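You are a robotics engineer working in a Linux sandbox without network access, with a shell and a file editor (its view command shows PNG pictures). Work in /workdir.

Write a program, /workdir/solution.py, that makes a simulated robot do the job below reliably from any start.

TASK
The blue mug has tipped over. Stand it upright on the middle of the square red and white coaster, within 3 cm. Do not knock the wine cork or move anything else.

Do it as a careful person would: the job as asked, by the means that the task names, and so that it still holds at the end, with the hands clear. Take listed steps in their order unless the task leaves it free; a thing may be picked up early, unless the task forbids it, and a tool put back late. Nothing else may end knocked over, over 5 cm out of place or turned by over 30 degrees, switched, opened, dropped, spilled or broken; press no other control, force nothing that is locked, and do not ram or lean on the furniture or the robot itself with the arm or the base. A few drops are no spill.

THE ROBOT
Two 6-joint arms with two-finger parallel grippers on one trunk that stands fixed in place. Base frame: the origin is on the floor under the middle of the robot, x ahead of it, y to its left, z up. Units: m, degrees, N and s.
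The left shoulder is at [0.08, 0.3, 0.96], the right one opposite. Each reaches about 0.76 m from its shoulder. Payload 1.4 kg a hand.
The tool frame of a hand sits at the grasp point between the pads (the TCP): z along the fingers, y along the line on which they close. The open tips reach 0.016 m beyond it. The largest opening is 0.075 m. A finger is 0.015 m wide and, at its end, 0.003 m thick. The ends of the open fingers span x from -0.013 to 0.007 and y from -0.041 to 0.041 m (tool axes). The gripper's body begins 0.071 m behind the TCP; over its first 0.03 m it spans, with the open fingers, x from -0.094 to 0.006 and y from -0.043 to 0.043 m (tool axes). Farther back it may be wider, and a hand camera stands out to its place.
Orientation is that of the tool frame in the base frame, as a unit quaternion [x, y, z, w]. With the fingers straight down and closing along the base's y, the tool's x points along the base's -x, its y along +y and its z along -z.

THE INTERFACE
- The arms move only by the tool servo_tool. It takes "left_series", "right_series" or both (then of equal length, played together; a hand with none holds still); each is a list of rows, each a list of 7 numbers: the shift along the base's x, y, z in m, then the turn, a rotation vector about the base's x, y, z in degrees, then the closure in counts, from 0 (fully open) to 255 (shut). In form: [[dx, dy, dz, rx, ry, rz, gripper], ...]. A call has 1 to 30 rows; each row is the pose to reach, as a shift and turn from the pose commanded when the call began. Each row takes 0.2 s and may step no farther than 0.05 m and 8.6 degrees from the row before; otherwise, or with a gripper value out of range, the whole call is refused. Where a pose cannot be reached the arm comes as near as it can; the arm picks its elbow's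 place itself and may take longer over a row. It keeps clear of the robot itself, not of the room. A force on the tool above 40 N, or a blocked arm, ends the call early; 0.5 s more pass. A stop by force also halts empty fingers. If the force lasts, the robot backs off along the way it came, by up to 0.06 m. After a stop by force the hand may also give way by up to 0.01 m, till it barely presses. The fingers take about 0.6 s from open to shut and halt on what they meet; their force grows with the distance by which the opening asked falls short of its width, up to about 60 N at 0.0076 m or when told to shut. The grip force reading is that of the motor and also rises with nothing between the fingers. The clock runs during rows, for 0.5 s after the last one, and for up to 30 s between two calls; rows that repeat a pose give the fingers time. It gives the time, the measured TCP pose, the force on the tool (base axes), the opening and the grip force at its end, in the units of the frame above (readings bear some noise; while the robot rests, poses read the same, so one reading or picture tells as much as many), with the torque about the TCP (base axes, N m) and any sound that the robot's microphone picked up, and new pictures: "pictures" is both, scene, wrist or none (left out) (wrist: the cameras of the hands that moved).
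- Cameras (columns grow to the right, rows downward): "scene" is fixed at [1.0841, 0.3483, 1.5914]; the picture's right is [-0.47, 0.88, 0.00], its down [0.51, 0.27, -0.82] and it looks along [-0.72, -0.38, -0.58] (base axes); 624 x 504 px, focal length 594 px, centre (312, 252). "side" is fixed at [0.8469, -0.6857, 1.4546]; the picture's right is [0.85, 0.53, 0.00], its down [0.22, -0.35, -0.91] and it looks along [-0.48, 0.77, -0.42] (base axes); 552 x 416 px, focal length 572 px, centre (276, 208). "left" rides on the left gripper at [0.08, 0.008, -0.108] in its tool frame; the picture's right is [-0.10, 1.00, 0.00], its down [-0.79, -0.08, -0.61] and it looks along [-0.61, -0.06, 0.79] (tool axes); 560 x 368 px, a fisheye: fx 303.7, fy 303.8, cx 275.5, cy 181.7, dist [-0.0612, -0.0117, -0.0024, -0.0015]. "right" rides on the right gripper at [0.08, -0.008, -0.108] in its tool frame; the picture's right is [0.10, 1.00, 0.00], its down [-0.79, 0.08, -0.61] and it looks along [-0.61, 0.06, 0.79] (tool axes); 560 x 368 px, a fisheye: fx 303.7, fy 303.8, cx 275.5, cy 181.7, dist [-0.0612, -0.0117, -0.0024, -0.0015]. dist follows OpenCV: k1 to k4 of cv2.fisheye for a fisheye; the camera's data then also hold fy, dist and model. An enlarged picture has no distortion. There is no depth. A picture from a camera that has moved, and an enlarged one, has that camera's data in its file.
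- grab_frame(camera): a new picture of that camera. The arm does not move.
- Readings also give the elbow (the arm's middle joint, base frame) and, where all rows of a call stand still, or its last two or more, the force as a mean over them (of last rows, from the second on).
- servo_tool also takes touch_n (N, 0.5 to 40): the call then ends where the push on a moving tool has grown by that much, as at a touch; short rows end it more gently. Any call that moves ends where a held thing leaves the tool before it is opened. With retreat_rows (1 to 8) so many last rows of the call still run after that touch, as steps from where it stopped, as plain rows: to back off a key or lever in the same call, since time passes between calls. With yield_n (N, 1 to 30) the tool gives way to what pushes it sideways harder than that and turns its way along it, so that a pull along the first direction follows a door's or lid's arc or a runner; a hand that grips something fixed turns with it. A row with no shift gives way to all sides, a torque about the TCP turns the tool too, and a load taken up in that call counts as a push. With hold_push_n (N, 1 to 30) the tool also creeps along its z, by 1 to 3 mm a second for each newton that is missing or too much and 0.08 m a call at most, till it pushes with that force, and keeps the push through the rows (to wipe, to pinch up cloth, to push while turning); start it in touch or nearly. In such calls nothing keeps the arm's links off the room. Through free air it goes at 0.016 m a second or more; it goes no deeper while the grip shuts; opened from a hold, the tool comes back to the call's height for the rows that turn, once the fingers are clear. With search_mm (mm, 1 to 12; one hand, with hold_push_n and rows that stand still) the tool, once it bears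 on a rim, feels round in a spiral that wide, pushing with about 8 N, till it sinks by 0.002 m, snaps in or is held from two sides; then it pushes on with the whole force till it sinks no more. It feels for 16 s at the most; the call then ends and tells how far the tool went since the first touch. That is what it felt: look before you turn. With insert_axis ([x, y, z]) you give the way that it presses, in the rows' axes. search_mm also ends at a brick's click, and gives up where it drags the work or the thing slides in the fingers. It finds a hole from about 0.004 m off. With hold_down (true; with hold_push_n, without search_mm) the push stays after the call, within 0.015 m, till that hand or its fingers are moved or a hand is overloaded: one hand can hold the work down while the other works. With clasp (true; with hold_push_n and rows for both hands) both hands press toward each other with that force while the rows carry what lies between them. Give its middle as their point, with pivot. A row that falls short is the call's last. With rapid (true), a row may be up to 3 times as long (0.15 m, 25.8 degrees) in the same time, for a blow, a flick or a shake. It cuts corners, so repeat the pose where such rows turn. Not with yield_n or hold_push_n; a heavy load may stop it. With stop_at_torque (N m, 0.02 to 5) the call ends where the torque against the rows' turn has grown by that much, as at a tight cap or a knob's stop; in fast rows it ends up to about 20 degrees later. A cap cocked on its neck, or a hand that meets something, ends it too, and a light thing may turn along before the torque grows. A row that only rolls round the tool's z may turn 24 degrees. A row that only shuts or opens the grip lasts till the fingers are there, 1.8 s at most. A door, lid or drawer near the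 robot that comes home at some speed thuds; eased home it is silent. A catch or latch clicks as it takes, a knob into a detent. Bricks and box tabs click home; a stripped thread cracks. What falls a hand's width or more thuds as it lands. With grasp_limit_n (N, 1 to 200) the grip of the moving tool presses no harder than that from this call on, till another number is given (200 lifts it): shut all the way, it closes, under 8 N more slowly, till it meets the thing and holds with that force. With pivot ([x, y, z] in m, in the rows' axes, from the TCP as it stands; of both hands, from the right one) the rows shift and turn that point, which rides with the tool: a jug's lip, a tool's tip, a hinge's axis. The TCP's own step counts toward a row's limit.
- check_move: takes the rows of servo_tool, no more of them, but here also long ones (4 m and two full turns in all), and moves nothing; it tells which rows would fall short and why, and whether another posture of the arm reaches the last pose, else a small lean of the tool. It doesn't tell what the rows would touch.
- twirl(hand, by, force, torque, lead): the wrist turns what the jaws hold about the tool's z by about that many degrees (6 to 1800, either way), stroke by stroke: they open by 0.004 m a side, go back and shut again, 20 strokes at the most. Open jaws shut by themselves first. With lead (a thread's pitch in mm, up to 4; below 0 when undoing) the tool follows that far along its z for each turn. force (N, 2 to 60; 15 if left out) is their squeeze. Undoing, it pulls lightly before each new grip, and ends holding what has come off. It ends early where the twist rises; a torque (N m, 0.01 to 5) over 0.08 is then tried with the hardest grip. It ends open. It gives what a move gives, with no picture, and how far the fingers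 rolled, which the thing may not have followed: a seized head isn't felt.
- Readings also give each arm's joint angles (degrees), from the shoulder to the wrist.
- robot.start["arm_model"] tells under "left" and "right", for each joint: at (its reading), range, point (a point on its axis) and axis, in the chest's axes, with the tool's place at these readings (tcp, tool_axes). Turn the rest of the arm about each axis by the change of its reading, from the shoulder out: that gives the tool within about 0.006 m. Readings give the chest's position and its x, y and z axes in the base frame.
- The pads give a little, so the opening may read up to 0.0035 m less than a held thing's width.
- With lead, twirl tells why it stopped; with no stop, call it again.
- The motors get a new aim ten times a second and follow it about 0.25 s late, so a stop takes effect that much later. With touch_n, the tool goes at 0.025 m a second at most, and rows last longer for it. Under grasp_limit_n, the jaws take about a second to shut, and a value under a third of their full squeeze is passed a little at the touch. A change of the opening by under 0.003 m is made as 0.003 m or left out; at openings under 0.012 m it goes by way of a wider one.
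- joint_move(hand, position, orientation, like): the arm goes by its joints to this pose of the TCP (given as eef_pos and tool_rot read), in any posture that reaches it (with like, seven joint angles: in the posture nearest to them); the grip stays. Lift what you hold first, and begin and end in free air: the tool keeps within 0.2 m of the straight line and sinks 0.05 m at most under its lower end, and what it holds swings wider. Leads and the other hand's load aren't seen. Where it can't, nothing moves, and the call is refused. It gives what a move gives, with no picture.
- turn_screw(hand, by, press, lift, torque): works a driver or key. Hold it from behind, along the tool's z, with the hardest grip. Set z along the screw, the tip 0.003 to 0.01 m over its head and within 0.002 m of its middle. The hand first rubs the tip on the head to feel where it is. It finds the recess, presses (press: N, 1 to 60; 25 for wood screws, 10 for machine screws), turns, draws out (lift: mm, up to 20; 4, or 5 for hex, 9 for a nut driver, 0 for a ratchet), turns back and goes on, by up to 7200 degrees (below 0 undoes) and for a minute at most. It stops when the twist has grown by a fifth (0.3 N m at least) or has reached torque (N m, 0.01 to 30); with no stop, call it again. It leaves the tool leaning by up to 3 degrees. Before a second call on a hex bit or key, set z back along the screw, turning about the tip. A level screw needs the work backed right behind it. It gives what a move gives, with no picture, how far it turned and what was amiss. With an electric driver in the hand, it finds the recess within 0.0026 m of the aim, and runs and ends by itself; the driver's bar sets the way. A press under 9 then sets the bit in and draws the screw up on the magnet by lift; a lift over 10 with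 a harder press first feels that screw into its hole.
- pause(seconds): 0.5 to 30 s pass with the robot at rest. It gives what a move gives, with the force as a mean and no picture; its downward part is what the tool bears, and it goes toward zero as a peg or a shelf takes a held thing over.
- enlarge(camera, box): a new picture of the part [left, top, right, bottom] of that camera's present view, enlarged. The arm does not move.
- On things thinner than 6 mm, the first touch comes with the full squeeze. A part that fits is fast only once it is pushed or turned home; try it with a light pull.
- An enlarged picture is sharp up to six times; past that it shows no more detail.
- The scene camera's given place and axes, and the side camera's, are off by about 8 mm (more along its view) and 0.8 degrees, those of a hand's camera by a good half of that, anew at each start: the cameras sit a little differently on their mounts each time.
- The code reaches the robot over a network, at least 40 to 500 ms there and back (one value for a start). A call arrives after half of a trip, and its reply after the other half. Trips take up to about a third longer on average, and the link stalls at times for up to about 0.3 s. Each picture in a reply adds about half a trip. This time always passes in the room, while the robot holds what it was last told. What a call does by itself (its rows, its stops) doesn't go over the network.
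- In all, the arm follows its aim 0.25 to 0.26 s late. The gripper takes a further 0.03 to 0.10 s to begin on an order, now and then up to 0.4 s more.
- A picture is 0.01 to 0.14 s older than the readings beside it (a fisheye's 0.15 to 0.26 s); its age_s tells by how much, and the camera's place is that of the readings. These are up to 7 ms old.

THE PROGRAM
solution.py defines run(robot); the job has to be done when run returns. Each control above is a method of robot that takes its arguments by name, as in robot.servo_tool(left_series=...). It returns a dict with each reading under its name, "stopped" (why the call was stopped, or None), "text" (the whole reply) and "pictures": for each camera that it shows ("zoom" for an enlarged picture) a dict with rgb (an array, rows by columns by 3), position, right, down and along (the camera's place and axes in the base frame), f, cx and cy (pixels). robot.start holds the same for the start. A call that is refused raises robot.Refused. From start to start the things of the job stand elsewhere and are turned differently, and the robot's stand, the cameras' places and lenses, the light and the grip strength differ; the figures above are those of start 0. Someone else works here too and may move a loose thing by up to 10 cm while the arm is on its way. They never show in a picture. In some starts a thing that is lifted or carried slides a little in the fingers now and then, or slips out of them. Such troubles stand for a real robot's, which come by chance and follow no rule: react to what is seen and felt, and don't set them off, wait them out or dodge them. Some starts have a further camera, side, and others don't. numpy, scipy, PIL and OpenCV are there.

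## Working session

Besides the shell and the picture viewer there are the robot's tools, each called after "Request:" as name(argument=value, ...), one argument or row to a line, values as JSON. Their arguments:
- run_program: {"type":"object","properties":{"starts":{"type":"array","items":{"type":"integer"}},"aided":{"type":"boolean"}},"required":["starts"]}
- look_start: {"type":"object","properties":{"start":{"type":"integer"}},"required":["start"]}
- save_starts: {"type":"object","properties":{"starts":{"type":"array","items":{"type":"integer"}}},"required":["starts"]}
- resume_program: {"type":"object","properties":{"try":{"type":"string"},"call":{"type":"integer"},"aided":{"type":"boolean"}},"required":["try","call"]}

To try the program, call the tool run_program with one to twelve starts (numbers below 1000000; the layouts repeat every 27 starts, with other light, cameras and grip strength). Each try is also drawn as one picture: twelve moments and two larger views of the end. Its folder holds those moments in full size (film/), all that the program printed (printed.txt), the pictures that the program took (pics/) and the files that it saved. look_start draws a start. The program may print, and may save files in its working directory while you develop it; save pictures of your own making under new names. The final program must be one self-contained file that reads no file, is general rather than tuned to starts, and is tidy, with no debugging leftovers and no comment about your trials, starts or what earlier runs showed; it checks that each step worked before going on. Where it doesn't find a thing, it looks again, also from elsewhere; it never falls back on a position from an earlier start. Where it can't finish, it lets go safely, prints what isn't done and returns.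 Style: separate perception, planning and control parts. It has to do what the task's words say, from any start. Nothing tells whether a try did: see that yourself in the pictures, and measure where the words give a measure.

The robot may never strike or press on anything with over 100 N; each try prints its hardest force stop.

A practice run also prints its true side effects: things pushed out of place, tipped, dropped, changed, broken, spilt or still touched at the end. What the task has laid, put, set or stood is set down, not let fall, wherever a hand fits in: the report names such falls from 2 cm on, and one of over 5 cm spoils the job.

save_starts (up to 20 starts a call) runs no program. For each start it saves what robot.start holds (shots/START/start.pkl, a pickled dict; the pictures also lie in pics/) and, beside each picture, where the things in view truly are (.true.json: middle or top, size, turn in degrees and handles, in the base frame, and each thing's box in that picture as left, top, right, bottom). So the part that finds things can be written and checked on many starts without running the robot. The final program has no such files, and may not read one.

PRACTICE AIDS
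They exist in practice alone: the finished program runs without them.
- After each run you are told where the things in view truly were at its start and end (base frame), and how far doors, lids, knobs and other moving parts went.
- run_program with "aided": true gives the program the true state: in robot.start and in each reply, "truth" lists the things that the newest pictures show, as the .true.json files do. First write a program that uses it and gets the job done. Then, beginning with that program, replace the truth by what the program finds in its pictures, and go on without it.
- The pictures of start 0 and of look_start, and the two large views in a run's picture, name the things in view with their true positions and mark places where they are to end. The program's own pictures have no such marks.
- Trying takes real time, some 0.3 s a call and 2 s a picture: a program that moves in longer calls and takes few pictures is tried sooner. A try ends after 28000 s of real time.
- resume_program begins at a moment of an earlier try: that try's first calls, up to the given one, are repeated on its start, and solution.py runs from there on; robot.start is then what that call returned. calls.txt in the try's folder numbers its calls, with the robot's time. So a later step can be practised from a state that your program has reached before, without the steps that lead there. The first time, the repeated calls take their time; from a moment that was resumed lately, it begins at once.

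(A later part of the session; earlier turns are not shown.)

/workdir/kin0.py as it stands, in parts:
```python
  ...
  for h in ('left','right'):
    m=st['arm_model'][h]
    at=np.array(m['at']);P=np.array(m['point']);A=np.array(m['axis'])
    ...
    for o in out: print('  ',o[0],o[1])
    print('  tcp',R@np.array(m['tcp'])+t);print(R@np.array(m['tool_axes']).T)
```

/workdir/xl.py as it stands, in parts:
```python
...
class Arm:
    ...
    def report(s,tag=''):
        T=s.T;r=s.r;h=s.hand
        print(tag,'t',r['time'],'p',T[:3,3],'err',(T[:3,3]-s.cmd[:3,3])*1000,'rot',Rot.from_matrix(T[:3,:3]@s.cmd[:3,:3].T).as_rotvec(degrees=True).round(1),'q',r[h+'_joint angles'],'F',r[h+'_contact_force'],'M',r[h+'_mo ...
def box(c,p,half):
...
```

```bash
cd /workdir; python3 - <<'E'
import pickle,numpy as np,glob
np.set_printoptions(precision=2,suppress=True,linewidth=180)
for d in sorted(glob.glob('runs/006*')):
    L=pickle.load(open(d+'/log.pkl','rb'))
    cb,qb,q,qa,qc=[np.degrees(np.array([l[i] for l in L])) for i in range(5)]
    e=qc-q;mv=qc-qb
    print(d,'creep',np.abs(qc-qa).max(0))
    for part in(slice(0,14),slice(14,28)):
        E,M=e[part],mv[part]
        P=np.array([E[M[:,j]>1.5,j].mean() for j in range(6)]);N=np.array([E[M[:,j]<-1.5,j].mean() for j in range(6)])
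        print('  fric',(N-P)/2,'bias',(N+P)/2,'sd',np.array([E[M[:,j]>1.5,j].std() for j in range(6)]))
    if d.endswith('101'):
        for i in range(12): print((q-cb)[i],mv[i],e[i])
E
```

```text
runs/006_start101 creep [0.16 0.11 0.27 0.33 0.44 0.19]
  fric [0.14 0.35 0.45 0.35 0.18 0.39] bias [-0.03 -0.03  2.63 -2.53  0.11 -0.03] sd [0.02 0.3  0.35 0.23 0.12 0.05]
  fric [0.21 0.65 0.55 0.43 0.29 0.39] bias [-0.01  0.41  1.95 -2.02  0.26  0.04] sd [0.06 0.19 0.02 0.27 0.08 0.12]
[ 1.64 -2.3  -4.59 -7.74  5.01  6.6 ] [ 1.18 -1.57 -3.44 -7.27  4.92  6.08] [-0.27  0.34  3.05 -1.74  0.01 -0.43]
[ 0.32  0.69  0.13  1.31  0.95 -1.49] [ 0.2   0.04  0.02  0.09  1.04 -0.8 ] [-0.37 -0.35  2.98 -2.98  0.08  0.28]
[ 2.33 -3.05  6.76  1.24 -0.15 -4.45] [ 2.5  -2.28  6.13  1.08 -0.17 -4.33] [-0.19  0.48  2.33 -3.13  0.12  0.41]
[-0.6  -0.23 -1.42 -1.13  0.51  0.44] [-0.13 -0.46 -0.28 -0.52  0.08  0.13] [ 0.28  0.34  3.34 -2.41 -0.24  0.12]
[-2.3   3.73  4.09 14.01 -3.35  1.3 ] [-2.4   3.36  2.37 13.39 -2.78  1.12] [ 0.21 -0.07  1.7  -3.1   0.35 -0.09]
[ 0.57 -0.33 -1.09  0.66  0.08 -0.57] [ 0.15 -0.07  0.04  0.52  0.04 -0.07] [-0.2   0.23  2.77 -3.24  0.4   0.3 ]
[ -2.12   5.39   0.46 -10.63  -1.9   -4.69] [-1.81  4.8  -0.05 -9.76 -1.9  -4.44] [ 0.15 -0.3   2.21 -2.28  0.25  0.51]
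[ 0.28 -0.49 -0.33  1.17 -0.82  0.37] [ 0.13  0.02 -0.08  0.47 -0.76 -0.06] [ 0.02  0.22  2.41 -3.03  0.42  0.02]
[-5.1  -0.08 -1.14 -3.07  5.7  -4.58] [-5.13 -0.01 -1.12 -1.88  5.23 -4.49] [-0.04  0.26  2.51 -1.91  0.01  0.17]
[-0.49 -1.05 -0.15  0.89 -0.81 -1.34] [-0.51 -0.37 -0.19  0.51 -0.46 -1.29] [-0.03  0.85  2.59 -2.4   0.32  0.32]
[ 4.34 -5.29 -6.81  4.57 -8.44 11.16] [ 4.2  -5.97 -6.29  4.34 -8.54 10.37] [-0.16  0.14  3.1  -2.65  0.28 -0.48]
[-0.9   1.33 -0.4  -1.18  0.39  1.28] [-0.45  0.04 -0.06 -0.81  0.04  1.47] [ 0.3  -1.17  3.54 -2.31 -0.13 -0.26]
runs/006_start102 creep [0.13 0.3  0.4  0.28 0.17 0.3 ]
  fric [0.19 0.28 0.76 0.29 0.2  0.31] bias [-0.05  0.16  2.55 -2.83 -0.09 -0.11] sd [0.11 0.18 0.75 0.15 0.05 0.18]
  fric [0.13 0.8  0.34 0.46 0.44 0.29] bias [-0.04  0.41  2.25 -2.69  0.3  -0.09] sd [0.14 0.18 0.21 0.15 0.32 0.11]
runs/006_start103 creep [0.12 0.09 0.14 0.22 0.25 0.18]
  fric [0.12 0.45 0.54 0.45 0.3  0.41] bias [-0.06  0.08  2.59 -2.76  0.04 -0.  ] sd [0.03 0.14 0.24 0.14 0.16 0.14]
  fric [0.19 0.65 0.58 0.35 0.26 0.21] bias [-0.04  0.38  2.15 -2.43  0.24 -0.01] sd [0.18 0.31 0.15 0.34 0.18 0.12]
runs/006_start104 creep [0.12 0.19 0.11 0.29 0.15 0.13]
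  fric [ 0.17 -0.28  1.23  0.41  0.34  0.21] bias [-0.03  0.33  8.87 -8.85 -0.11  0.07] sd [0.14 0.32 0.47 0.2  0.05 0.14]
  fric [0.13 0.62 1.08 0.36 0.34 0.22] bias [-0.03  1.73  6.54 -7.96  0.52  0.07] sd [0.07 0.62 0.73 0.29 0.06 0.16]
```

```bash
mkdir -p /workdir/parts; cd /workdir/parts; cat > 0_head.py <<'E'
"""Stand the tipped blue mug upright on the middle of the red and white coaster.

The mug is wider than the jaws, so a hand pinches its wall at the rim, turns it
upright low over the counter and sets it down. The other hand's camera and the
fixed cameras watch. Units are metres, radians and newtons, in the base frame.
"""
from dataclasses import dataclass, replace

import cv2
import numpy as np
from scipy.optimize import least_squares
from scipy.spatial.transform import Rotation

COUNTER = 0.90
MUG_RADIUS, MUG_HEIGHT = 0.039, 0.095
HANDLE_REACH = 0.077
COASTER_SIDE, COASTER_THICKNESS = 0.094, 0.002
MAX_OPENING = 0.075
HANDS = ("left", "right")
UP = np.array([0.0, 0.0, 1.0])
E
cat > 1_geometry.py <<'E'
# ======================================================================
# Geometry
# ======================================================================

def unit(v):
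    v = np.asarray(v, float)
    return v / np.linalg.norm(v, axis=-1, keepdims=True)


def turn(axis, angle):
    """Rotation matrices about the x (0), y (1) or z (2) axis."""
    angle = np.asarray(angle, float)
    i, j = (axis + 1) % 3, (axis + 2) % 3
    R = np.zeros(angle.shape + (3, 3))
    R[..., axis, axis] = 1
    R[..., i, i] = R[..., j, j] = np.cos(angle)
    R[..., j, i] = np.sin(angle)
    R[..., i, j] = -np.sin(angle)
    return R


def from_rotvec(v):
    return Rotation.from_rotvec(v).as_matrix()


def to_rotvec(R):
    return Rotation.from_matrix(R).as_rotvec()


def frame(z, x):
    """The rotation with this z axis whose x axis lies nearest to x."""
    z = unit(z)
    x = unit(np.asarray(x, float) - z * np.dot(x, z))
    return np.column_stack([x, np.cross(z, x), z])


def pose(R, p):
    R, p = np.asarray(R, float), np.asarray(p, float)
    T = np.zeros(np.broadcast_shapes(R.shape[:-2], p.shape[:-1]) + (4, 4))
    T[..., :3, :3], T[..., :3, 3], T[..., 3, 3] = R, p, 1
    return T


def shifted(T, offset):
    return pose(T[..., :3, :3], T[..., :3, 3] + offset)


def apply(T, points):
    return points @ np.swapaxes(T[..., :3, :3], -1, -2) + T[..., None, :3, 3]


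def between(A, B, shares):
    """Poses at these shares of the straight way from A to B."""
    shares = np.asarray(shares, float)[:, None]
    R = from_rotvec(shares * to_rotvec(B[:3, :3] @ A[:3, :3].T)) @ A[:3, :3]
    return pose(R, A[:3, 3] + shares * (B[:3, 3] - A[:3, 3]))


def gap(A, B):
    """Distance and angle between two poses."""
    return (np.linalg.norm(A[:3, 3] - B[:3, 3]),
            np.linalg.norm(to_rotvec(A[:3, :3] @ B[:3, :3].T)))


def circle(radius, z, count):
    a = np.linspace(0, 2 * np.pi, count, endpoint=False)
    return np.column_stack([radius * np.cos(a), radius * np.sin(a), np.full(count, z)])


# The mug's frame: origin in the middle of its foot, z toward the mouth, x toward the handle.
HANDLE_THICKNESS = 0.0095
HANDLE_LINE = np.array([[0.039, 0, 0.077], [0.052, 0, 0.080], [0.065, 0, 0.074], [0.072, 0, 0.059],
                        [0.071, 0, 0.043], [0.063, 0, 0.028], [0.051, 0, 0.019], [0.039, 0, 0.017]])
MUG_BALLS = np.vstack(
    [np.column_stack([circle(MUG_RADIUS - 0.002, z, 12), np.full(12, 0.002)])
     for z in (0.002, 0.032, 0.063, 0.093)]
    + [np.column_stack([HANDLE_LINE[1:-1], np.full(6, HANDLE_THICKNESS / 2)])])


def mug_middle(mug):
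    return mug[..., :3, 3] + mug[..., :3, 2] * MUG_HEIGHT / 2


def mug_mouth(mug):
    return mug[..., :3, 3] + mug[..., :3, 2] * MUG_HEIGHT


def mug_tilt(mug):
    return np.arccos(np.clip(mug[2, 2], -1, 1))


def mug_height(mug):
    """Height of the mug's lowest point over the counter."""
    return (apply(mug, MUG_BALLS[:, :3])[..., 2] - MUG_BALLS[:, 3]).min(-1) - COUNTER


def at_height(mug, height):
    return shifted(mug, np.asarray(height - mug_height(mug))[..., None] * UP)


def hand_balls(opening):
    """The hand with its camera as balls (x, y, z, radius) in the tool frame."""
    half = opening / 2
    finger = [(0.0, 0.012, 0.004), (-0.002, -0.008, 0.007), (-0.018, -0.008, 0.007),
              (-0.004, -0.03, 0.009), (-0.034, -0.03, 0.009),
              (-0.005, -0.056, 0.011), (-0.045, -0.056, 0.011), (-0.083, -0.056, 0.011)]
    balls = [(x, side * (half + r), z, r) for x, z, r in finger for side in (-1, 1)]
    balls += [(x, y, -0.076, 0.012) for x in (-0.082, -0.044, -0.006) for y in (-0.032, 0, 0.032)]
    balls += [(-0.044, 0, z, 0.032) for z in (-0.1, -0.13, -0.16, -0.185)]
    balls += [(-0.08, 0, -0.1, 0.018), (0.095, 0, -0.125, 0.018),
              (0.06, 0, -0.125, 0.008), (0.02, 0, -0.125, 0.008)]
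    return np.array(balls)


class Kinematics:
    """One arm: base yaw, shoulder, elbow, wrist pitch, wrist yaw and roll.

    The joint values count from the posture with the upper arm vertical and the
    rest of the arm pointing ahead.
    """
    JOINTS = [0, 1, 3, 4, 5, 6]
    ZERO = np.array([0.0, 0, 90, 0, 90, 0])
    AXES = np.eye(3)[[2, 1, 1, 1, 2, 0]]

    def __init__(self, start, hand):
        model = start["arm_model"][hand]
        T, points, axes = pose(np.eye(3), start["chest position"]), [], []
        for joint, zero in zip(self.JOINTS, self.ZERO):
            point, axis = np.array(model["point"][joint]), unit(model["axis"][joint])
            points.append(apply(T, point[None])[0])
            axes.append(T[:3, :3] @ axis)
            R = from_rotvec(axis * np.radians(zero - model["at"][joint]))
            T = T @ pose(R, point - R @ point)
        tool = T @ pose(np.array(model["tool_axes"]).T, model["tcp"])
        wrist = np.array([points[4][0], points[0][1], points[3][2]])
        self.signs = np.sign(np.sum(np.array(axes) * self.AXES, axis=1))
        self.base = np.array([points[0][0], points[0][1], points[1][2]])
        self.shoulder_offset = points[1][0] - points[0][0]
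        self.upper_arm = points[2][2] - points[1][2]
        self.forearm = (points[3] - points[2]) * [1, 0, 1]
        self.link = wrist[0] - points[3][0]
        self.tool_axes = np.round(tool[:3, :3])
        self.wrist_in_tool = self.tool_axes.T @ (wrist - tool[:3, 3])
        ends = np.radians(np.array(model["range"])[self.JOINTS].T - self.ZERO) * self.signs
        self.low, self.high = ends.min(0), ends.max(0)

    def chain(self, q):
        """The tool's pose, the joints' places and the wrist link's rotation."""
        q = np.asarray(q, float)
        yaw = turn(2, q[..., 0])
        upper = yaw @ turn(1, q[..., 1])
        fore = upper @ turn(1, q[..., 2])
        link = fore @ turn(1, q[..., 3])
        R = link @ turn(2, q[..., 4]) @ turn(0, q[..., 5]) @ self.tool_axes
        shoulder = self.base + yaw[..., 0] * self.shoulder_offset
        elbow = shoulder + upper[..., 2] * self.upper_arm
        knuckle = elbow + fore @ self.forearm
        wrist = knuckle + link[..., 0] * self.link
        return pose(R, wrist - R @ self.wrist_in_tool), (shoulder, elbow, knuckle, wrist), link

    def forward(self, q):
        return self.chain(q)[0]

    def inverse(self, T):
        """Joint values for tool poses, and how much reach is left over."""
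        R = T[..., :3, :3]
        wrist = T[..., :3, 3] + R @ self.wrist_in_tool - self.base
        base_yaw = np.arctan2(wrist[..., 1], wrist[..., 0])
        local = turn(2, -base_yaw) @ R
        yaw = np.arcsin(np.clip(local[..., 1, 2], -1, 1))
        pitch = np.arctan2(-local[..., 2, 2], local[..., 0, 2])
        out = np.hypot(wrist[..., 0], wrist[..., 1]) - self.shoulder_offset - self.link * np.cos(pitch)
        rise = wrist[..., 2] + self.link * np.sin(pitch)
        a, b, span = self.upper_arm, np.linalg.norm(self.forearm), np.hypot(out, rise)
        c = np.clip(span, 0.05, a + b)
        shoulder = np.arctan2(out, rise) - np.arccos(np.clip((a * a + c * c - b * b) / (2 * a * c), -1, 1))
        elbow = (np.arcsin(np.clip((a * a + b * b - c * c) / (2 * a * b), -1, 1))
                 + np.arctan2(self.forearm[2], self.forearm[0]))
        rest = np.swapaxes(turn(1, pitch) @ turn(2, yaw), -1, -2) @ local @ self.tool_axes.T
        roll = np.arctan2(rest[..., 2, 1], rest[..., 1, 1])
        return np.stack([base_yaw, shoulder, elbow, pitch - shoulder - elbow, yaw, roll], -1), a + b - span

    def margin(self, q):
        return np.minimum(q - self.low, self.high - q).min(-1)

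    def balls(self, q, opening):
        """The whole arm as balls: their middles and their radii."""
        tool, (shoulder, elbow, knuckle, wrist), link = self.chain(q)
        hand = hand_balls(opening)
        links = [wrist + link[..., 2] * 0.055, (wrist + knuckle) / 2 + link[..., 2] * 0.03]
        links += [knuckle + (elbow - knuckle) * s for s in np.linspace(0, 1, 6)]
        links += [elbow + (shoulder - elbow) * s for s in (0.2, 0.4, 0.6)]
        radii = [0.04, 0.04, 0.045, 0.035, 0.035, 0.04, 0.045, 0.055, 0.045, 0.04, 0.04]
        return (np.concatenate([apply(tool, hand[:, :3]), np.stack(links, -2)], -2),
                np.concatenate([hand[:, 3], radii]))
E
cat > 4_control.py <<'E'
# ======================================================================
# Control
# ======================================================================

class Arm:
    """Drives one arm along joint paths, making up for its friction and its sag."""
    DEAD_BAND = np.radians([0.15, 0.5, 0.5, 0.35, 0.25, 0.3])
    ROW_TIME, ROW_TURN = 0.2, np.radians(6.0)

    def __init__(self, robot, hand):
        self.robot, self.hand = robot, hand
        self.kin = Kinematics(robot.start, hand)
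        self.reply = robot.start
        self.closure = 0
        self.rebase()

    @property
    def tool(self):
        R = Rotation.from_quat(self.reply[self.hand + "_tool_rot"]).as_matrix()
        return pose(R, self.reply[self.hand + "_eef_pos"])

    @property
    def q(self):
        return self.kin.inverse(self.tool)[0]

    @property
    def opening(self):
        return self.reply[self.hand + "_opening"]

    @property
    def squeeze(self):
        return self.reply[self.hand + "_gripper_force"]

    def rebase(self):
        """Take the arm's present place for the one that is commanded."""
        self.aim = self.kin.forward(self.q)
        self.drag = np.zeros(6)

    def send(self, aims, **options):
        """One call through these commanded poses; False if it was stopped."""
        rows = [[float(v) for v in (*(T[:3, 3] - self.aim[:3, 3]),
                                    *np.degrees(to_rotvec(T[:3, :3] @ self.aim[:3, :3].T)))]
                + [self.closure] for T in aims]
        self.reply = self.robot.servo_tool(**{self.hand + "_series": rows}, pictures="none", **options)
        self.aim = aims[-1]
        if self.reply["stopped"]:
            self.rebase()
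        return not self.reply["stopped"]

    def rows_to(self, start, end, speed):
        distance, angle = gap(start, end)
        count = int(np.ceil(max(distance / (speed * self.ROW_TIME), angle / self.ROW_TURN, 1e-6)))
        return list(between(start, end, np.arange(1, count + 1) / count))

    def pace(self, path, speed):
        """The joint path cut into steps of one row each."""
        tools = self.kin.forward(path)
        steps = np.array([gap(A, B) for A, B in zip(tools, tools[1:])])
        rows = np.maximum(steps[:, 0] / (speed * self.ROW_TIME), steps[:, 1] / self.ROW_TURN)
        rows = np.maximum(rows, np.abs(np.diff(path, axis=0)).max(1) / self.ROW_TURN) / 0.8
        clock = np.concatenate([[0], np.cumsum(rows + 1e-6)])
        ticks = np.linspace(0, clock[-1], int(np.ceil(clock[-1])) + 1)[1:]
        return np.column_stack([np.interp(ticks, clock, joint) for joint in path.T])

    def follow(self, path, speed, stride=20):
        """Follow a joint path, measuring the sag anew after each stride of rows."""
        steps = self.pace(np.vstack([self.q, path]), speed)
        for part in np.array_split(steps, int(np.ceil(len(steps) / stride))):
            last = self.q
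            sag = self.kin.inverse(self.aim)[0] - last - self.drag
            aims = [self.aim]
            for q in part:
                self.drag = np.clip(self.drag + 2 * (q - last), -self.DEAD_BAND, self.DEAD_BAND)
                command = np.clip(q + sag + self.drag, self.kin.low + 0.02, self.kin.high - 0.02)
                aims += self.rows_to(aims[-1], self.kin.forward(command), min(1.5 * speed, 0.24))
                last = q
            for first in range(1, len(aims), 30):
                if not self.send(aims[first:first + 30]):
                    return False
        return True

    def move_line(self, target, speed, tolerance=None, tries=3):
        """Move the tool straight to a pose; with a tolerance, correct what is left over."""
        for _ in range(tries):
            line = between(self.tool, target, np.linspace(0, 1, 9)[1:])
            if not self.follow(self.kin.inverse(line)[0], speed):
                return False
            distance, angle = gap(self.tool, target)
            if tolerance is None or (distance < tolerance and angle < np.radians(2.5)):
                break
        return True

    def set_opening(self, opening, rows=4, **options):
        self.closure = int(round(255 * (1 - opening / MAX_OPENING)))
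        return self.send([self.aim] * rows, **options)

    def lower_until_borne(self, expected):
        """Lower the tool in short steps until it stops following; True if it did."""
        top, sent, step = self.tool[2, 3], 0.0, 0.008
        if not self.move_line(shifted(self.tool, -UP * max(expected - 0.012, 0.004)), 0.04):
            return False
        top = self.tool[2, 3]
        while top - self.tool[2, 3] < 0.045:
            if not self.send(self.rows_to(self.aim, shifted(self.aim, -UP * step), 0.025)):
                return False
            sent += step
            if sent - (top - self.tool[2, 3]) > 0.011:
                return True
        return False
E
cat > 3_planning.py <<'E'
# ======================================================================
# Planning
# ======================================================================

PINCH_DEPTH = 0.026
ENTRY_OPENING, RELEASE_OPENING = 0.048, 0.036
CARRY_HEIGHT = 0.028
LOOKOUTS = np.radians([[-38, -8, -8, 68, 0, 0], [-10, -8, -8, 72, 0, 0],
                       [-55, 10, -25, 75, 0, 0], [15, 0, -10, 75, 0, 0]])


@dataclass
class Pinch:
    """A hold on the rim: by which arm, the tool's pose in the mug's frame, and where to."""
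    hand: str
    grip: np.ndarray
    cost: float
    reaches_goal: bool


def rim_grip(angle, lean, side):
    """The tool's pose in the mug's frame for a pinch at this angle round the rim.

    The tool leans about its closing line; the wedge of the finger is centred
    where it crosses the rim.
    """
    outward = np.array([np.cos(angle), np.sin(angle), 0])
    across = np.cross(side * outward, -UP)
    z = -UP * np.cos(lean) - across * np.sin(lean)
    x = np.cross(side * outward, z)
    tip = 0.016 * z
    slopes = np.tan(lean), np.tan(lean - np.radians(40))
    crossing = tip @ across + PINCH_DEPTH * np.mean(slopes) + 0.0033 * np.sin(lean) * (slopes[0] - slopes[1])
    p = outward * (MUG_RADIUS - 0.004) - across * crossing + UP * (MUG_HEIGHT - PINCH_DEPTH - tip[2])
    return pose(np.column_stack([x, side * outward, z]), p)


def approach_poses(mug, grip):
    """The tool's poses on the way in: for a first look, before the mouth, and at the pinch."""
    pinch, axis = mug @ grip, mug[:3, 2]
    return np.stack([shifted(pinch, axis * (PINCH_DEPTH + 0.04) + UP * 0.03 * (1 - axis[2])),
                     shifted(pinch, axis * (PINCH_DEPTH + 0.012)), pinch], -3)


def room(middles, radii, posts):
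    """Least distance from balls to upright cylinders (x, y, radius, top)."""
    least = np.full(middles.shape[:-2], 1.0)
    for x, y, radius, top in posts:
        out, over = np.hypot(middles[..., 0] - x, middles[..., 1] - y) - radius, middles[..., 2] - top
        distance = np.hypot(np.maximum(out, 0), np.maximum(over, 0)) + np.minimum(np.maximum(out, over), 0)
        least = np.minimum(least, (distance - radii).min(-1))
    return least


def tightness(value, least, ample):
    """0 where a margin is ample, 1 where it is down to the least, endless below that."""
    return np.where(value < least, np.inf, (np.maximum(ample - value, 0) / (ample - least)) ** 2)


def posture_cost(kin, q, opening, posts, ample=0.06):
    middles, radii = kin.balls(q, opening)
    return (tightness(kin.margin(q), np.radians(4), np.radians(18))
            + tightness((middles[..., 2] - radii).min(-1) - COUNTER, 0.008, 0.03)
            + 3 * tightness(room(middles, radii, posts), 0.008, ample))


def tool_cost(kin, tools, opening, posts):
    q, spare = kin.inverse(tools)
    return posture_cost(kin, q, opening, posts) + tightness(spare, 0.006, 0.05)


def holding_cost(kin, mugs, grip, posts):
    load = room(apply(mugs, MUG_BALLS[:, :3]), MUG_BALLS[:, 3], posts)
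    return tool_cost(kin, mugs @ grip, 0.008, posts) + 3 * tightness(load, 0.004, 0.05)


def mug_posts(mug):
    """The mug as an obstacle."""
    balls = apply(mug, MUG_BALLS[:, :3])
    top = balls[:, 2].max()
    axis = apply(mug, np.outer([0.01, 0.0475, 0.085], UP))
    return [(x, y, MUG_RADIUS, top) for x, y, _ in axis] + [(x, y, 0.005, z + 0.005) for x, y, z in balls[-6:]]


def standing(kin, grip, spot, swings):
    """Upright mug poses at a spot, the tool swung by these angles from pointing away from its arm."""
    away = np.arctan2(spot[1] - kin.base[1], spot[0] - kin.base[0])
    yaw = away + np.asarray(swings) - np.arctan2(grip[1, 2], grip[0, 2])
    return pose(turn(2, yaw), [spot[0], spot[1], COUNTER])


def best_stand(kin, grip, spot, posts):
    """The easiest way for this grip to stand the mug at a spot, and its cost."""
    swings = np.radians(np.arange(-100, 101, 10))
    mugs = standing(kin, grip, spot, swings)
    low = holding_cost(kin, mugs, grip, posts)
    high = tool_cost(kin, shifted(mugs @ grip, UP * (PINCH_DEPTH + 0.02)), RELEASE_OPENING, posts)
    cost = np.maximum(low, high) + 0.1 * swings ** 2
    return mugs[np.argmin(cost)], cost.min()


def plan_pinch(kins, mug, goal, posts):
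    """The best rim pinch of either arm, or None if the rim is out of reach."""
    lying = mug_tilt(mug) > np.radians(45)
    top = np.arctan2(mug[2, 1], mug[2, 0]) if lying else 0.0
    options = [(offset, lean, side) for offset in np.radians(np.arange(-180, 180, 15))
               for lean in np.radians([0, 10, 20, 30, 40, 45, 50, 55, 60]) for side in (1, -1)
               if np.cos(top + offset) < np.cos(np.radians(50))]
    grips = np.array([rim_grip(top + offset, lean, side) for offset, lean, side in options])
    offsets, leans, _ = np.array(options).T
    awkward = ((leans - np.radians(30)) / np.radians(35)) ** 2 + lying * 0.6 * offsets ** 2
    found = []
    for hand, kin in kins.items():
        costs = tool_cost(kin, approach_poses(mug, grips), ENTRY_OPENING, posts).max(-1) + awkward
        for i in np.argsort(costs)[:40]:
            if np.isfinite(costs[i]):
                stand = best_stand(kin, grips[i], goal, posts)[1]
                found.append(Pinch(hand, grips[i], costs[i] + min(stand, 20.0), np.isfinite(stand)))
    return min(found, key=lambda pinch: pinch.cost, default=None)


def plan_transit(kin, start, end, opening, posts):
    """A joint path for the empty hand: straight, or bowed round what is in the way."""
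    s = np.linspace(0, 1, 41)[:, None]
    bows = np.random.default_rng(0).normal(size=(400, 2, 6)) * np.radians([10, 16, 14, 18, 12, 12])
    bows *= np.linspace(0, 1.5, len(bows))[:, None, None]
    paths = (start + s * (end - start)
             + bows[:, :1] * np.sin(np.pi * s) + 0.5 * bows[:, 1:] * np.sin(2 * np.pi * s))
    cost = posture_cost(kin, paths, opening, posts, ample=0.09)
    cost[:, :3] = np.minimum(cost[:, :3], 10.0)
    total = cost.mean(1) + 0.3 * np.abs(np.diff(paths, axis=1)).sum((1, 2)) / 6
    return paths[np.argmin(total)] if np.isfinite(total.min()) else None


def carry_path(start, end, bow, height):
    """Mug poses from start to end, low over the counter and bowed to one side."""
    s = np.linspace(0, 1, 25)
    A, B = (pose(T[:3, :3], mug_middle(T)) for T in (start, end))
    aside = np.cross(UP, unit(B[:3, 3] - A[:3, 3] + [1e-6, 0, 0]))
    mugs = shifted(between(A, B, s), np.outer(bow * np.sin(np.pi * s), aside))
    mugs = shifted(mugs, -mugs[:, :3, 2] * MUG_HEIGHT / 2)
    return at_height(mugs, CARRY_HEIGHT + (height - CARRY_HEIGHT) * np.minimum(1, 3 * np.sin(np.pi * s)))


def path_cost(kin, mugs, grip, posts):
    cost = holding_cost(kin, mugs, grip, posts)
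    cost[:3] = np.minimum(cost[:3], 10.0)
    jump = np.abs(np.diff(kin.inverse(mugs @ grip)[0], axis=0)).max()
    return (cost.max() + cost.mean()) / 2 if jump < np.radians(25) else np.inf


def plan_carry(kin, grip, mug, end, posts):
    """The mug's poses on the best way to hover at end, or None."""
    ways = [(carry_path(mug, end, bow, height), 3 * abs(bow) + 30 * (height - CARRY_HEIGHT))
            for bow in (0, -0.03, 0.03, -0.06, 0.06, -0.1, 0.1) for height in (CARRY_HEIGHT, 0.07)]
    costs = [path_cost(kin, mugs, grip, posts) + extra for mugs, extra in ways]
    return ways[np.argmin(costs)][0] if np.isfinite(min(costs)) else None


def plan_righting(kin, grip, mug, goal, posts):
    """The mug's poses as it is turned upright over a free spot near by, or None."""
    middle = mug_middle(mug)[:2]
    wish = middle + 0.07 * unit(kin.base[:2] - middle)
    best, least = None, np.inf
    for offset in np.vstack([np.zeros((1, 3)), circle(0.04, 0, 8), circle(0.08, 0, 12), circle(0.13, 0, 12)]):
        spot = wish + offset[:2]
        end, cost = best_stand(kin, grip, spot, posts)
        if cost < least:
            mugs = carry_path(mug, end, 0, CARRY_HEIGHT)
            cost += path_cost(kin, mugs, grip, posts) + 3 * np.linalg.norm(offset)
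            cost += 0.3 * (np.linalg.norm(spot - goal) < 0.1)
            if cost < least:
                best, least = mugs, cost
    return best
E
cd ..; cat > dev.py <<'E'
"""development helpers"""
import json,glob,pickle,sys,os
import numpy as np
np.set_printoptions(precision=4,suppress=True,linewidth=170)
def load(parts):
    g={}
    import types
    m=types.ModuleType('sol');sys.modules['sol']=m
    for f in sorted(glob.glob('/workdir/parts/*.py')):
        if os.path.basename(f)[0] in parts: exec(compile(open(f).read(),f,'exec'),m.__dict__)
    return m
def truth(s):
    T={}
    for f in glob.glob(f'/workdir/shots/{s}/pics/*.true.json'):
        for t in json.load(open(f))['things']: T[t['name']]=t
    return T
def start(s): return pickle.load(open(f'/workdir/shots/{s}/start.pkl','rb'))
def true_mug(t):
    from scipy.optimize import least_squares
    from scipy.spatial.transform import Rotation as Rot
    c=np.array(t['centre']);h=np.array(t['handles'][0])-c;best=None
    def res(e):
        R=Rot.from_euler('ZYX',e).as_matrix()
        return np.r_[(R@[0.0538,0,0.008]-h)/0.0007,(np.degrees(np.arccos(np.clip(R[2,2],-1,1)))-t['tilt'])/0.4,np.degrees(e[0]-np.radians(t['yaw']))/0.4,(np.abs(R[2])@[0.116,0.078,0.095]-t['foot_top_z'][1]+t['foot_top_z'][0])/0.001]
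    p=-np.arcsin(np.clip(h[2]/0.0544,-1,1))
    for r in(1,-1):
        o=least_squares(res,[np.radians(t['yaw']),p*.9,r*np.radians(max(t['tilt'],1))*.9])
        if best is None or o.cost<best.cost:best=o
    R=Rot.from_euler('ZYX',best.x).as_matrix();T=np.eye(4);T[:3,:3]=R;T[:3,3]=c-R@[0.019,0,0.0475];return T
def true_posts(T,o=None):
    if o is None:o=np.array(T['wooden board']['centre'][:2])-[0.57,-0.37]
    c=T['wine cork']['centre']
    return [(0.754+o[0],0.07+o[1],0.038,1.12),(0.754+o[0],0.07+o[1],0.016,1.2),(c[0],c[1],0.011,0.938)]
E
cat > t_plan.py <<'E'
from dev import *
import time
S=load('0134')
st=start(0);kins={h:S.Kinematics(st,h) for h in S.HANDS}
for h,k in kins.items():
    print(k.base,k.shoulder_offset,k.upper_arm,k.forearm,k.link,k.wrist_in_tool,np.degrees(k.low),np.degrees(k.high),k.signs)
k=kins['left']
for L in S.LOOKOUTS:
    T=k.forward(L);c=S.apply(T,np.array([[0.08,0,-0.108]]))[0]
    print('look',c,T[:3,3],[ (c+(d:=T[:3,:3]@[-np.sin(a),0,np.cos(a)])*(0.9-c[2])/d[2])[:2] for a in np.radians([3,16,30])])
for s in range(27):
    T=truth(s);M=true_mug(T['mug']);posts=true_posts(T);goal=np.array(T['coaster']['centre'][:2])
    t=time.time();p=S.plan_pinch(kins,M,goal,posts);t1=time.time()
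    k=kins[p.hand];A=S.approach_poses(M,p.grip)
    tr=S.plan_transit(k,S.LOOKOUTS[0],k.inverse(A[0])[0],0.048,posts+S.mug_posts(M));t2=time.time()
    r=S.plan_righting(k,p.grip,M,goal,posts);t3=time.time()
    e,c=S.best_stand(k,p.grip,goal,posts);ca=S.plan_carry(k,p.grip,r[-1],e,posts)
    cl=lambda q,o:S.room(*k.balls(q,o),posts).min()*1000
    print(s,p.hand,round(p.cost,2),'lean',np.degrees(np.arccos(-p.grip[2,2])).round(),'phi',np.degrees(np.arccos(abs(A[2][2,1]))).round(),'clear',np.round([cl(tr,.048),cl(k.inverse(A)[0],.048),cl(k.inverse(r@p.grip)[0],.01),cl(k.inverse(ca@p.grip)[0],.01),S.room(S.apply(ca,S.MUG_BALLS[:,:3]),S.MUG_BALLS[:,3],posts).min()*1000]),r[-1][:2,3],round(c,2),np.degrees(k.inverse(e@p.grip)[0]).round(),np.round([t1-t,t2-t1,t3-t2],1))
E
python3 t_plan.py
```

```text
[0.0602 0.3    0.9601] 0.020000249960618853 0.263951295976256 [ 0.245  -0.      0.0601] 0.07402975158835129 [-0.044   0.     -0.1663] [-173.  -88.  -88.  -88.  -88. -118.] [148. 118.  85.  88.  88. 118.] [-1.  1.  1.  1.  1. -1.]
[ 0.0602 -0.3     0.9601] 0.02000014407110235 0.2639663679985931 [ 0.245 -0.     0.06 ] 0.0739307422441432 [-0.044   0.     -0.1663] [-148.  -88.  -88.  -88.  -88. -118.] [173. 118.  85.  88.  88. 118.] [ 1.  1.  1.  1. -1.  1.]
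look [0.2067 0.1855 1.1662] [0.3088 0.1057 1.1303] [array([0.3891, 0.0431]), array([ 0.4954, -0.04  ]), array([ 0.7259, -0.2201])]
look [0.231  0.2699 1.1677] [0.3558 0.2479 1.1229] [array([0.4297, 0.2348]), array([0.5452, 0.2145]), array([0.7716, 0.1746])]
look [0.2011 0.0987 1.1649] [ 0.2718 -0.0023  1.1114] [array([ 0.2998, -0.0422]), array([ 0.3585, -0.126 ]), array([ 0.4643, -0.2771])]
look [0.248  0.3503 1.1534] [0.3621 0.3809 1.0894] [array([0.3781, 0.3852]), array([0.4608, 0.4073]), array([0.5976, 0.444 ])]
0 left 0.21 lean 40.0 phi 1.0 clear [ 49.  49.  61. 202. 135.] [ 0.4751 -0.0096] 0.0 [-29.  14.   5.  31.   3.  -4.] [0.1 0.3 0.1]
1 left 0.21 lean 40.0 phi 1.0 clear [ 48.  49.  61. 177. 139.] [0.4726 0.0367] 0.0 [-23.  18.  -0.  32.   3.  -4.] [0.1 0.3 0. ]
2 left 0.21 lean 40.0 phi 1.0 clear [ 48.  49.  61. 157.  97.] [0.5019 0.066 ] 0.0 [ 5.  8. 12. 30.  4. -4.] [0.1 0.3 0. ]
3 left 0.21 lean 40.0 phi 1.0 clear [ 49.  49.  61. 217. 153.] [ 0.4751 -0.0096] 0.0 [ 1.  4. 17. 30.  4. -5.] [0.1 0.3 0. ]
4 left 0.75 lean 50.0 phi 15.0 clear [ 43.  42.  60. 101.  92.] [ 0.4964 -0.047 ] 0.0 [-32.  17.   7.  16.   4.  -3.] [0.1 0.3 0. ]
5 left 0.21 lean 40.0 phi 1.0 clear [ 47.  49.  61. 191. 140.] [ 0.4681 -0.0188] 0.0 [-18.  -5.  25.  30.   4.  -5.] [0.1 0.3 0. ]
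6 left 0.53 lean 55.0 phi 1.0 clear [ 57.  56.  75. 201. 133.] [ 0.5128 -0.052 ] 0.0 [-33.  19.   7.   8.   4.  -3.] [0.  0.3 0. ]
7 left 0.23 lean 40.0 phi 1.0 clear [49. 49. 61. 96. 42.] [ 0.4751 -0.0096] 0.02 [-17.  23.  -7.  38.  17. -22.] [0.  0.3 0. ]
8 left 0.21 lean 40.0 phi 1.0 clear [ 49.  49.  61. 158. 100.] [ 0.4751 -0.0096] 0.0 [-21.  17.   1.  32.   3.  -4.] [0.1 0.3 0. ]
9 left 0.21 lean 40.0 phi 1.0 clear [ 48.  49.  61. 152.  79.] [0.5019 0.066 ] 0.0 [-2. 22. -5. 34.  3. -4.] [0.1 0.3 0. ]
10 left 0.35 lean 50.0 phi 1.0 clear [ 59.  60.  71. 116.  62.] [ 0.4591 -0.0939] 0.02 [-35.  34. -17.  24.  -6.   5.] [0.1 0.3 0. ]
11 left 0.35 lean 50.0 phi 2.0 clear [ 56.  58.  70. 137.  97.] [ 0.4193 -0.0003] 0.02 [-35.  34. -17.  24.  -6.   5.] [0.1 0.3 0.1]
12 left 0.21 lean 45.0 phi 1.0 clear [ 55.  55.  66. 241. 186.] [0.5212 0.0343] 0.0 [-32.  22.  -3.  26.   3.  -3.] [0.  0.3 0. ]
13 left 0.85 lean 55.0 phi 1.0 clear [65. 65. 75. 89. 37.] [ 0.5444 -0.0496] 0.34 [-21.  41. -27.  26. -26.  20.] [0.1 0.3 0. ]
14 left 0.55 lean 55.0 phi 1.0 clear [ 56.  54.  75. 176. 106.] [ 0.4964 -0.047 ] 0.0 [-37.   5.  25.   5.   5.  -3.] [0.1 0.3 0. ]
15 left 0.21 lean 45.0 phi 1.0 clear [ 55.  55.  66. 227. 157.] [ 0.4644 -0.0496] 0.0 [-36.  13.   8.  23.   4.  -4.] [0.1 0.3 0. ]
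16 left 0.21 lean 40.0 phi 1.0 clear [ 49.  49.  61. 117.  59.] [ 0.4751 -0.0096] 0.0 [ 5.  7. 13. 30.  4. -4.] [0.1 0.3 0. ]
17 left 0.81 lean 45.0 phi 15.0 clear [ 38.  38.  55. 130.  57.] [ 0.4644 -0.0496] 0.0 [-33.  18.   3.  25.   4.  -4.] [0.  0.3 0. ]
18 left 0.21 lean 40.0 phi 1.0 clear [ 48.  49.  61. 149. 104.] [0.4726 0.0367] 0.0 [-25.  27. -12.  36.   3.  -4.] [0.1 0.3 0. ]
19 left 0.26 lean 40.0 phi 1.0 clear [ 49.  47.  61. 128.  55.] [ 0.4343 -0.0314] 0.0 [-31.  15.   4.  31.   3.  -4.] [0.  0.3 0. ]
20 left 0.36 lean 50.0 phi 1.0 clear [ 61.  60.  71. 139.  77.] [ 0.4776 -0.0564] 0.03 [-31.  34. -18.  24.  -6.   5.] [0.  0.3 0. ]
21 left 0.21 lean 40.0 phi 1.0 clear [ 49.  49.  61. 184. 121.] [ 0.4343 -0.0314] 0.0 [-30.  22.  -6.  34.   3.  -4.] [0.  0.3 0. ]
22 left 0.51 lean 50.0 phi 1.0 clear [ 49.  47.  71. 185. 118.] [ 0.5419 -0.0033] 0.0 [-28.   2.  24.  13.   5.  -4.] [0.1 0.3 0. ]
23 left 0.97 lean 45.0 phi 1.0 clear [ 34.  34.  66. 159.  77.] [0.4802 0.013 ] 0.0 [-28.  26.  -8.  28.   3.  -3.] [0.  0.3 0. ]
24 left 0.26 lean 40.0 phi 1.0 clear [ 49.  49.  61. 129.  58.] [ 0.4343 -0.0314] 0.05 [-16.  23.  -9.  44. -26.  35.] [0.  0.3 0. ]
25 left 0.46 lean 40.0 phi 1.0 clear [ 49.  42.  61. 145.  82.] [ 0.4751 -0.0096] 0.0 [-30.  17.   1.  32.   3.  -4.] [0.  0.3 0. ]
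26 left 0.21 lean 40.0 phi 1.0 clear [ 49.  49.  61. 175.  95.] [ 0.4751 -0.0096] 0.0 [-16.  10.  10.  30.   4.  -4.] [0.1 0.3 0. ]
```

```bash
cd /workdir; python3 - <<'E'
import re
p='parts/3_planning.py';s=open(p).read()
s=s.replace("""    middle = mug_middle(mug)[:2]
    wish = middle + 0.07 * unit(kin.base[:2] - middle)
    best, least = None, np.inf
    for offset in np.vstack([np.zeros((1, 3)), circle(0.04, 0, 8), circle(0.08, 0, 12), circle(0.13, 0, 12)]):
        spot = wish + offset[:2]
""","""    best, least = None, np.inf
    for offset in np.vstack([circle(radius, 0, 12) for radius in (0.03, 0.06, 0.09, 0.12, 0.16)]):
        spot = (mug_middle(mug) + offset)[:2]
""").replace("+ 3 * np.linalg.norm(offset)\n","+ 4 * np.linalg.norm(offset) - 3 * min(offset[0], 0)\n")
s=s.replace("""    return (cost.max() + cost.mean()) / 2 if""","""    toward_edge = min(mugs[0, 0, 3], mugs[-1, 0, 3]) - mugs[:, 0, 3].min()
    return (cost.max() + cost.mean()) / 2 + 20 * toward_edge if""")
open(p,'w').write(s)
E
cat > spy.py <<'E'
from dev import *
class Spy:
    """wraps the robot and logs the truth at every call"""
    def __init__(s,robot,keep=False,hide_side=False):
        s.r=robot;s.start=robot.start;s.Refused=robot.Refused;s.T={};s.log=[];s.n=0;s.keep=keep;s.note(robot.start,'start',{})
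        if hide_side: s.start=dict(robot.start,pictures={k:v for k,v in robot.start['pictures'].items() if k!='side'})
    def note(s,r,name,kw):
        for t in r.get('truth',[]):
            if t['name'] in('mug','coaster','wine cork','red wine bottle','lemon','wooden spoon'):
                o=s.T.get(t['name'])
                if o and np.linalg.norm(np.array(o['centre'])-t['centre'])>0.004 and (t['name']!='mug' or s.open>0.02):
                    print('   !! MOVED',t['name'],o['centre'],o['yaw'],o['tilt'],'->',t['centre'],t['yaw'],t['tilt'],'call',s.n,'tcp',r.get('left_eef_pos'))
            s.T[t['name']]=t
        s.open=min(r.get('left_opening',getattr(s,'open',1)),r.get('right_opening',1))
        if r.get('stopped'):print('   !! STOPPED call',s.n,r['stopped'],'|',[l for l in r['text'].split('\n') if 'sound' in l or 'heard' in l])
        s.log.append((s.n,name,kw,{k:v for k,v in r.items() if k!='text' and (s.keep or k!='pictures')},dict(s.T)))
    def __getattr__(s,name):
        def f(**kw):
            r=getattr(s.r,name)(**kw);s.n+=1;s.note(r,name,kw);return r
        return f
    def save(s): pickle.dump(s.log,open('log.pkl','wb'))
E
cat > solution.py <<'E'
import sys; sys.path.insert(0,'/workdir')
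from spy import *
S=load('0134')
def run(robot):
    robot=Spy(robot)
    try: job(robot)
    finally: robot.save()
def job(robot):
    arms={h:S.Arm(robot,h) for h in S.HANDS};kins={h:a.kin for h,a in arms.items()}
    o=np.array(robot.T['wooden board']['centre'][:2])-[0.57,-0.37]
    W=lambda:(true_mug(robot.T['mug']),np.array(robot.T['coaster']['centre'][:2]),true_posts(robot.T,o))
    def rep(tag,a,target=None):
        M=W()[0];G=np.linalg.inv(M)@a.tool
        print(tag,robot.n,'err',None if target is None else ((a.tool[:3,3]-target[:3,3])*1000).round(),'open',a.opening,a.squeeze,'mug',M[:2,3].round(3),'h',(S.mug_height(M)*1000).round(),'tilt',np.degrees(S.mug_tilt(M)).round(),'G',(G[:3,3]*1000).round(),'dG',np.degrees(S.to_rotvec(G[:3,:3]@p.grip[:3,:3].T)).round(),'Fz',a.reply[a.hand+'_contact_force'][2])
    a=arms['left'];a.move_line(S.shifted(a.tool,S.UP*0.08),0.12)
    M,goal,posts=W()
    a.follow(S.plan_transit(a.kin,a.q,S.LOOKOUTS[1],0.075,posts),0.15)
    for attempt in range(5):
        M,goal,posts=W();p=S.plan_pinch(kins,M,goal,posts)
        if p is None or p.hand!='left':print('NO PLAN',p,M);return
        a.closure=92;A=S.approach_poses(M,p.grip)
        a.follow(S.plan_transit(a.kin,a.q,a.kin.inverse(A[0])[0],0.048,posts+S.mug_posts(M)),0.15);rep('look',a,A[0])
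        if S.gap(W()[0],M)[0]>0.01:continue
        a.move_line(A[1],0.06,0.003);rep('near',a,A[1])
        if S.gap(W()[0],M)[0]>0.01:a.move_line(A[0],0.06);continue
        a.move_line(A[2],0.04,0.003);rep('in',a,A[2])
        a.set_opening(0,5);rep('shut',a)
        t=S.shifted(a.tool,S.UP*0.03)
        def carry():
            if not a.move_line(t,0.06,0.005):return False
            rep('lift',a,t)
            M,goal,posts=W();G=np.linalg.inv(M)@a.tool
            r=S.plan_righting(a.kin,G,M,goal,posts)
            for part in np.array_split(r,3):
                if not a.follow(a.kin.inverse(part@G)[0],0.08):return False
                rep('turn',a,part[-1]@G)
            for i in range(3):
                M,goal,posts=W();G=np.linalg.inv(M)@a.tool
                e,c=S.best_stand(a.kin,G,goal,posts);ca=S.plan_carry(a.kin,G,M,e,posts)
                if not a.follow(a.kin.inverse(ca@G)[0],0.08,10):return False
                rep('over',a,ca[-1]@G);M,goal,posts=W()
                if np.linalg.norm(M[:2,3]-goal)<0.006 and S.mug_tilt(M)<0.05:break
            ok=a.lower_until_borne(S.mug_height(M));rep('down %s'%ok,a);return True
        ok=carry()
        a.set_opening(0.036);rep('open',a)
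        if ok: a.move_line(S.shifted(a.tool,S.UP*0.06),0.06)
        else: a.move_line(S.shifted(a.tool,S.UP*0.04-a.tool[:3,2]*0.05),0.06)
        rep('up',a);M,goal,posts=W()
        a.follow(S.plan_transit(a.kin,a.q,S.LOOKOUTS[1],0.075,posts+S.mug_posts(M)),0.15)
        M,goal,posts=W();print('RESULT',(M[:2,3]-goal).round(3),np.degrees(S.mug_tilt(M)).round())
        if np.linalg.norm(M[:2,3]-goal)<0.015 and S.mug_tilt(M)<0.05:return
E
```

```text
(no output)
```

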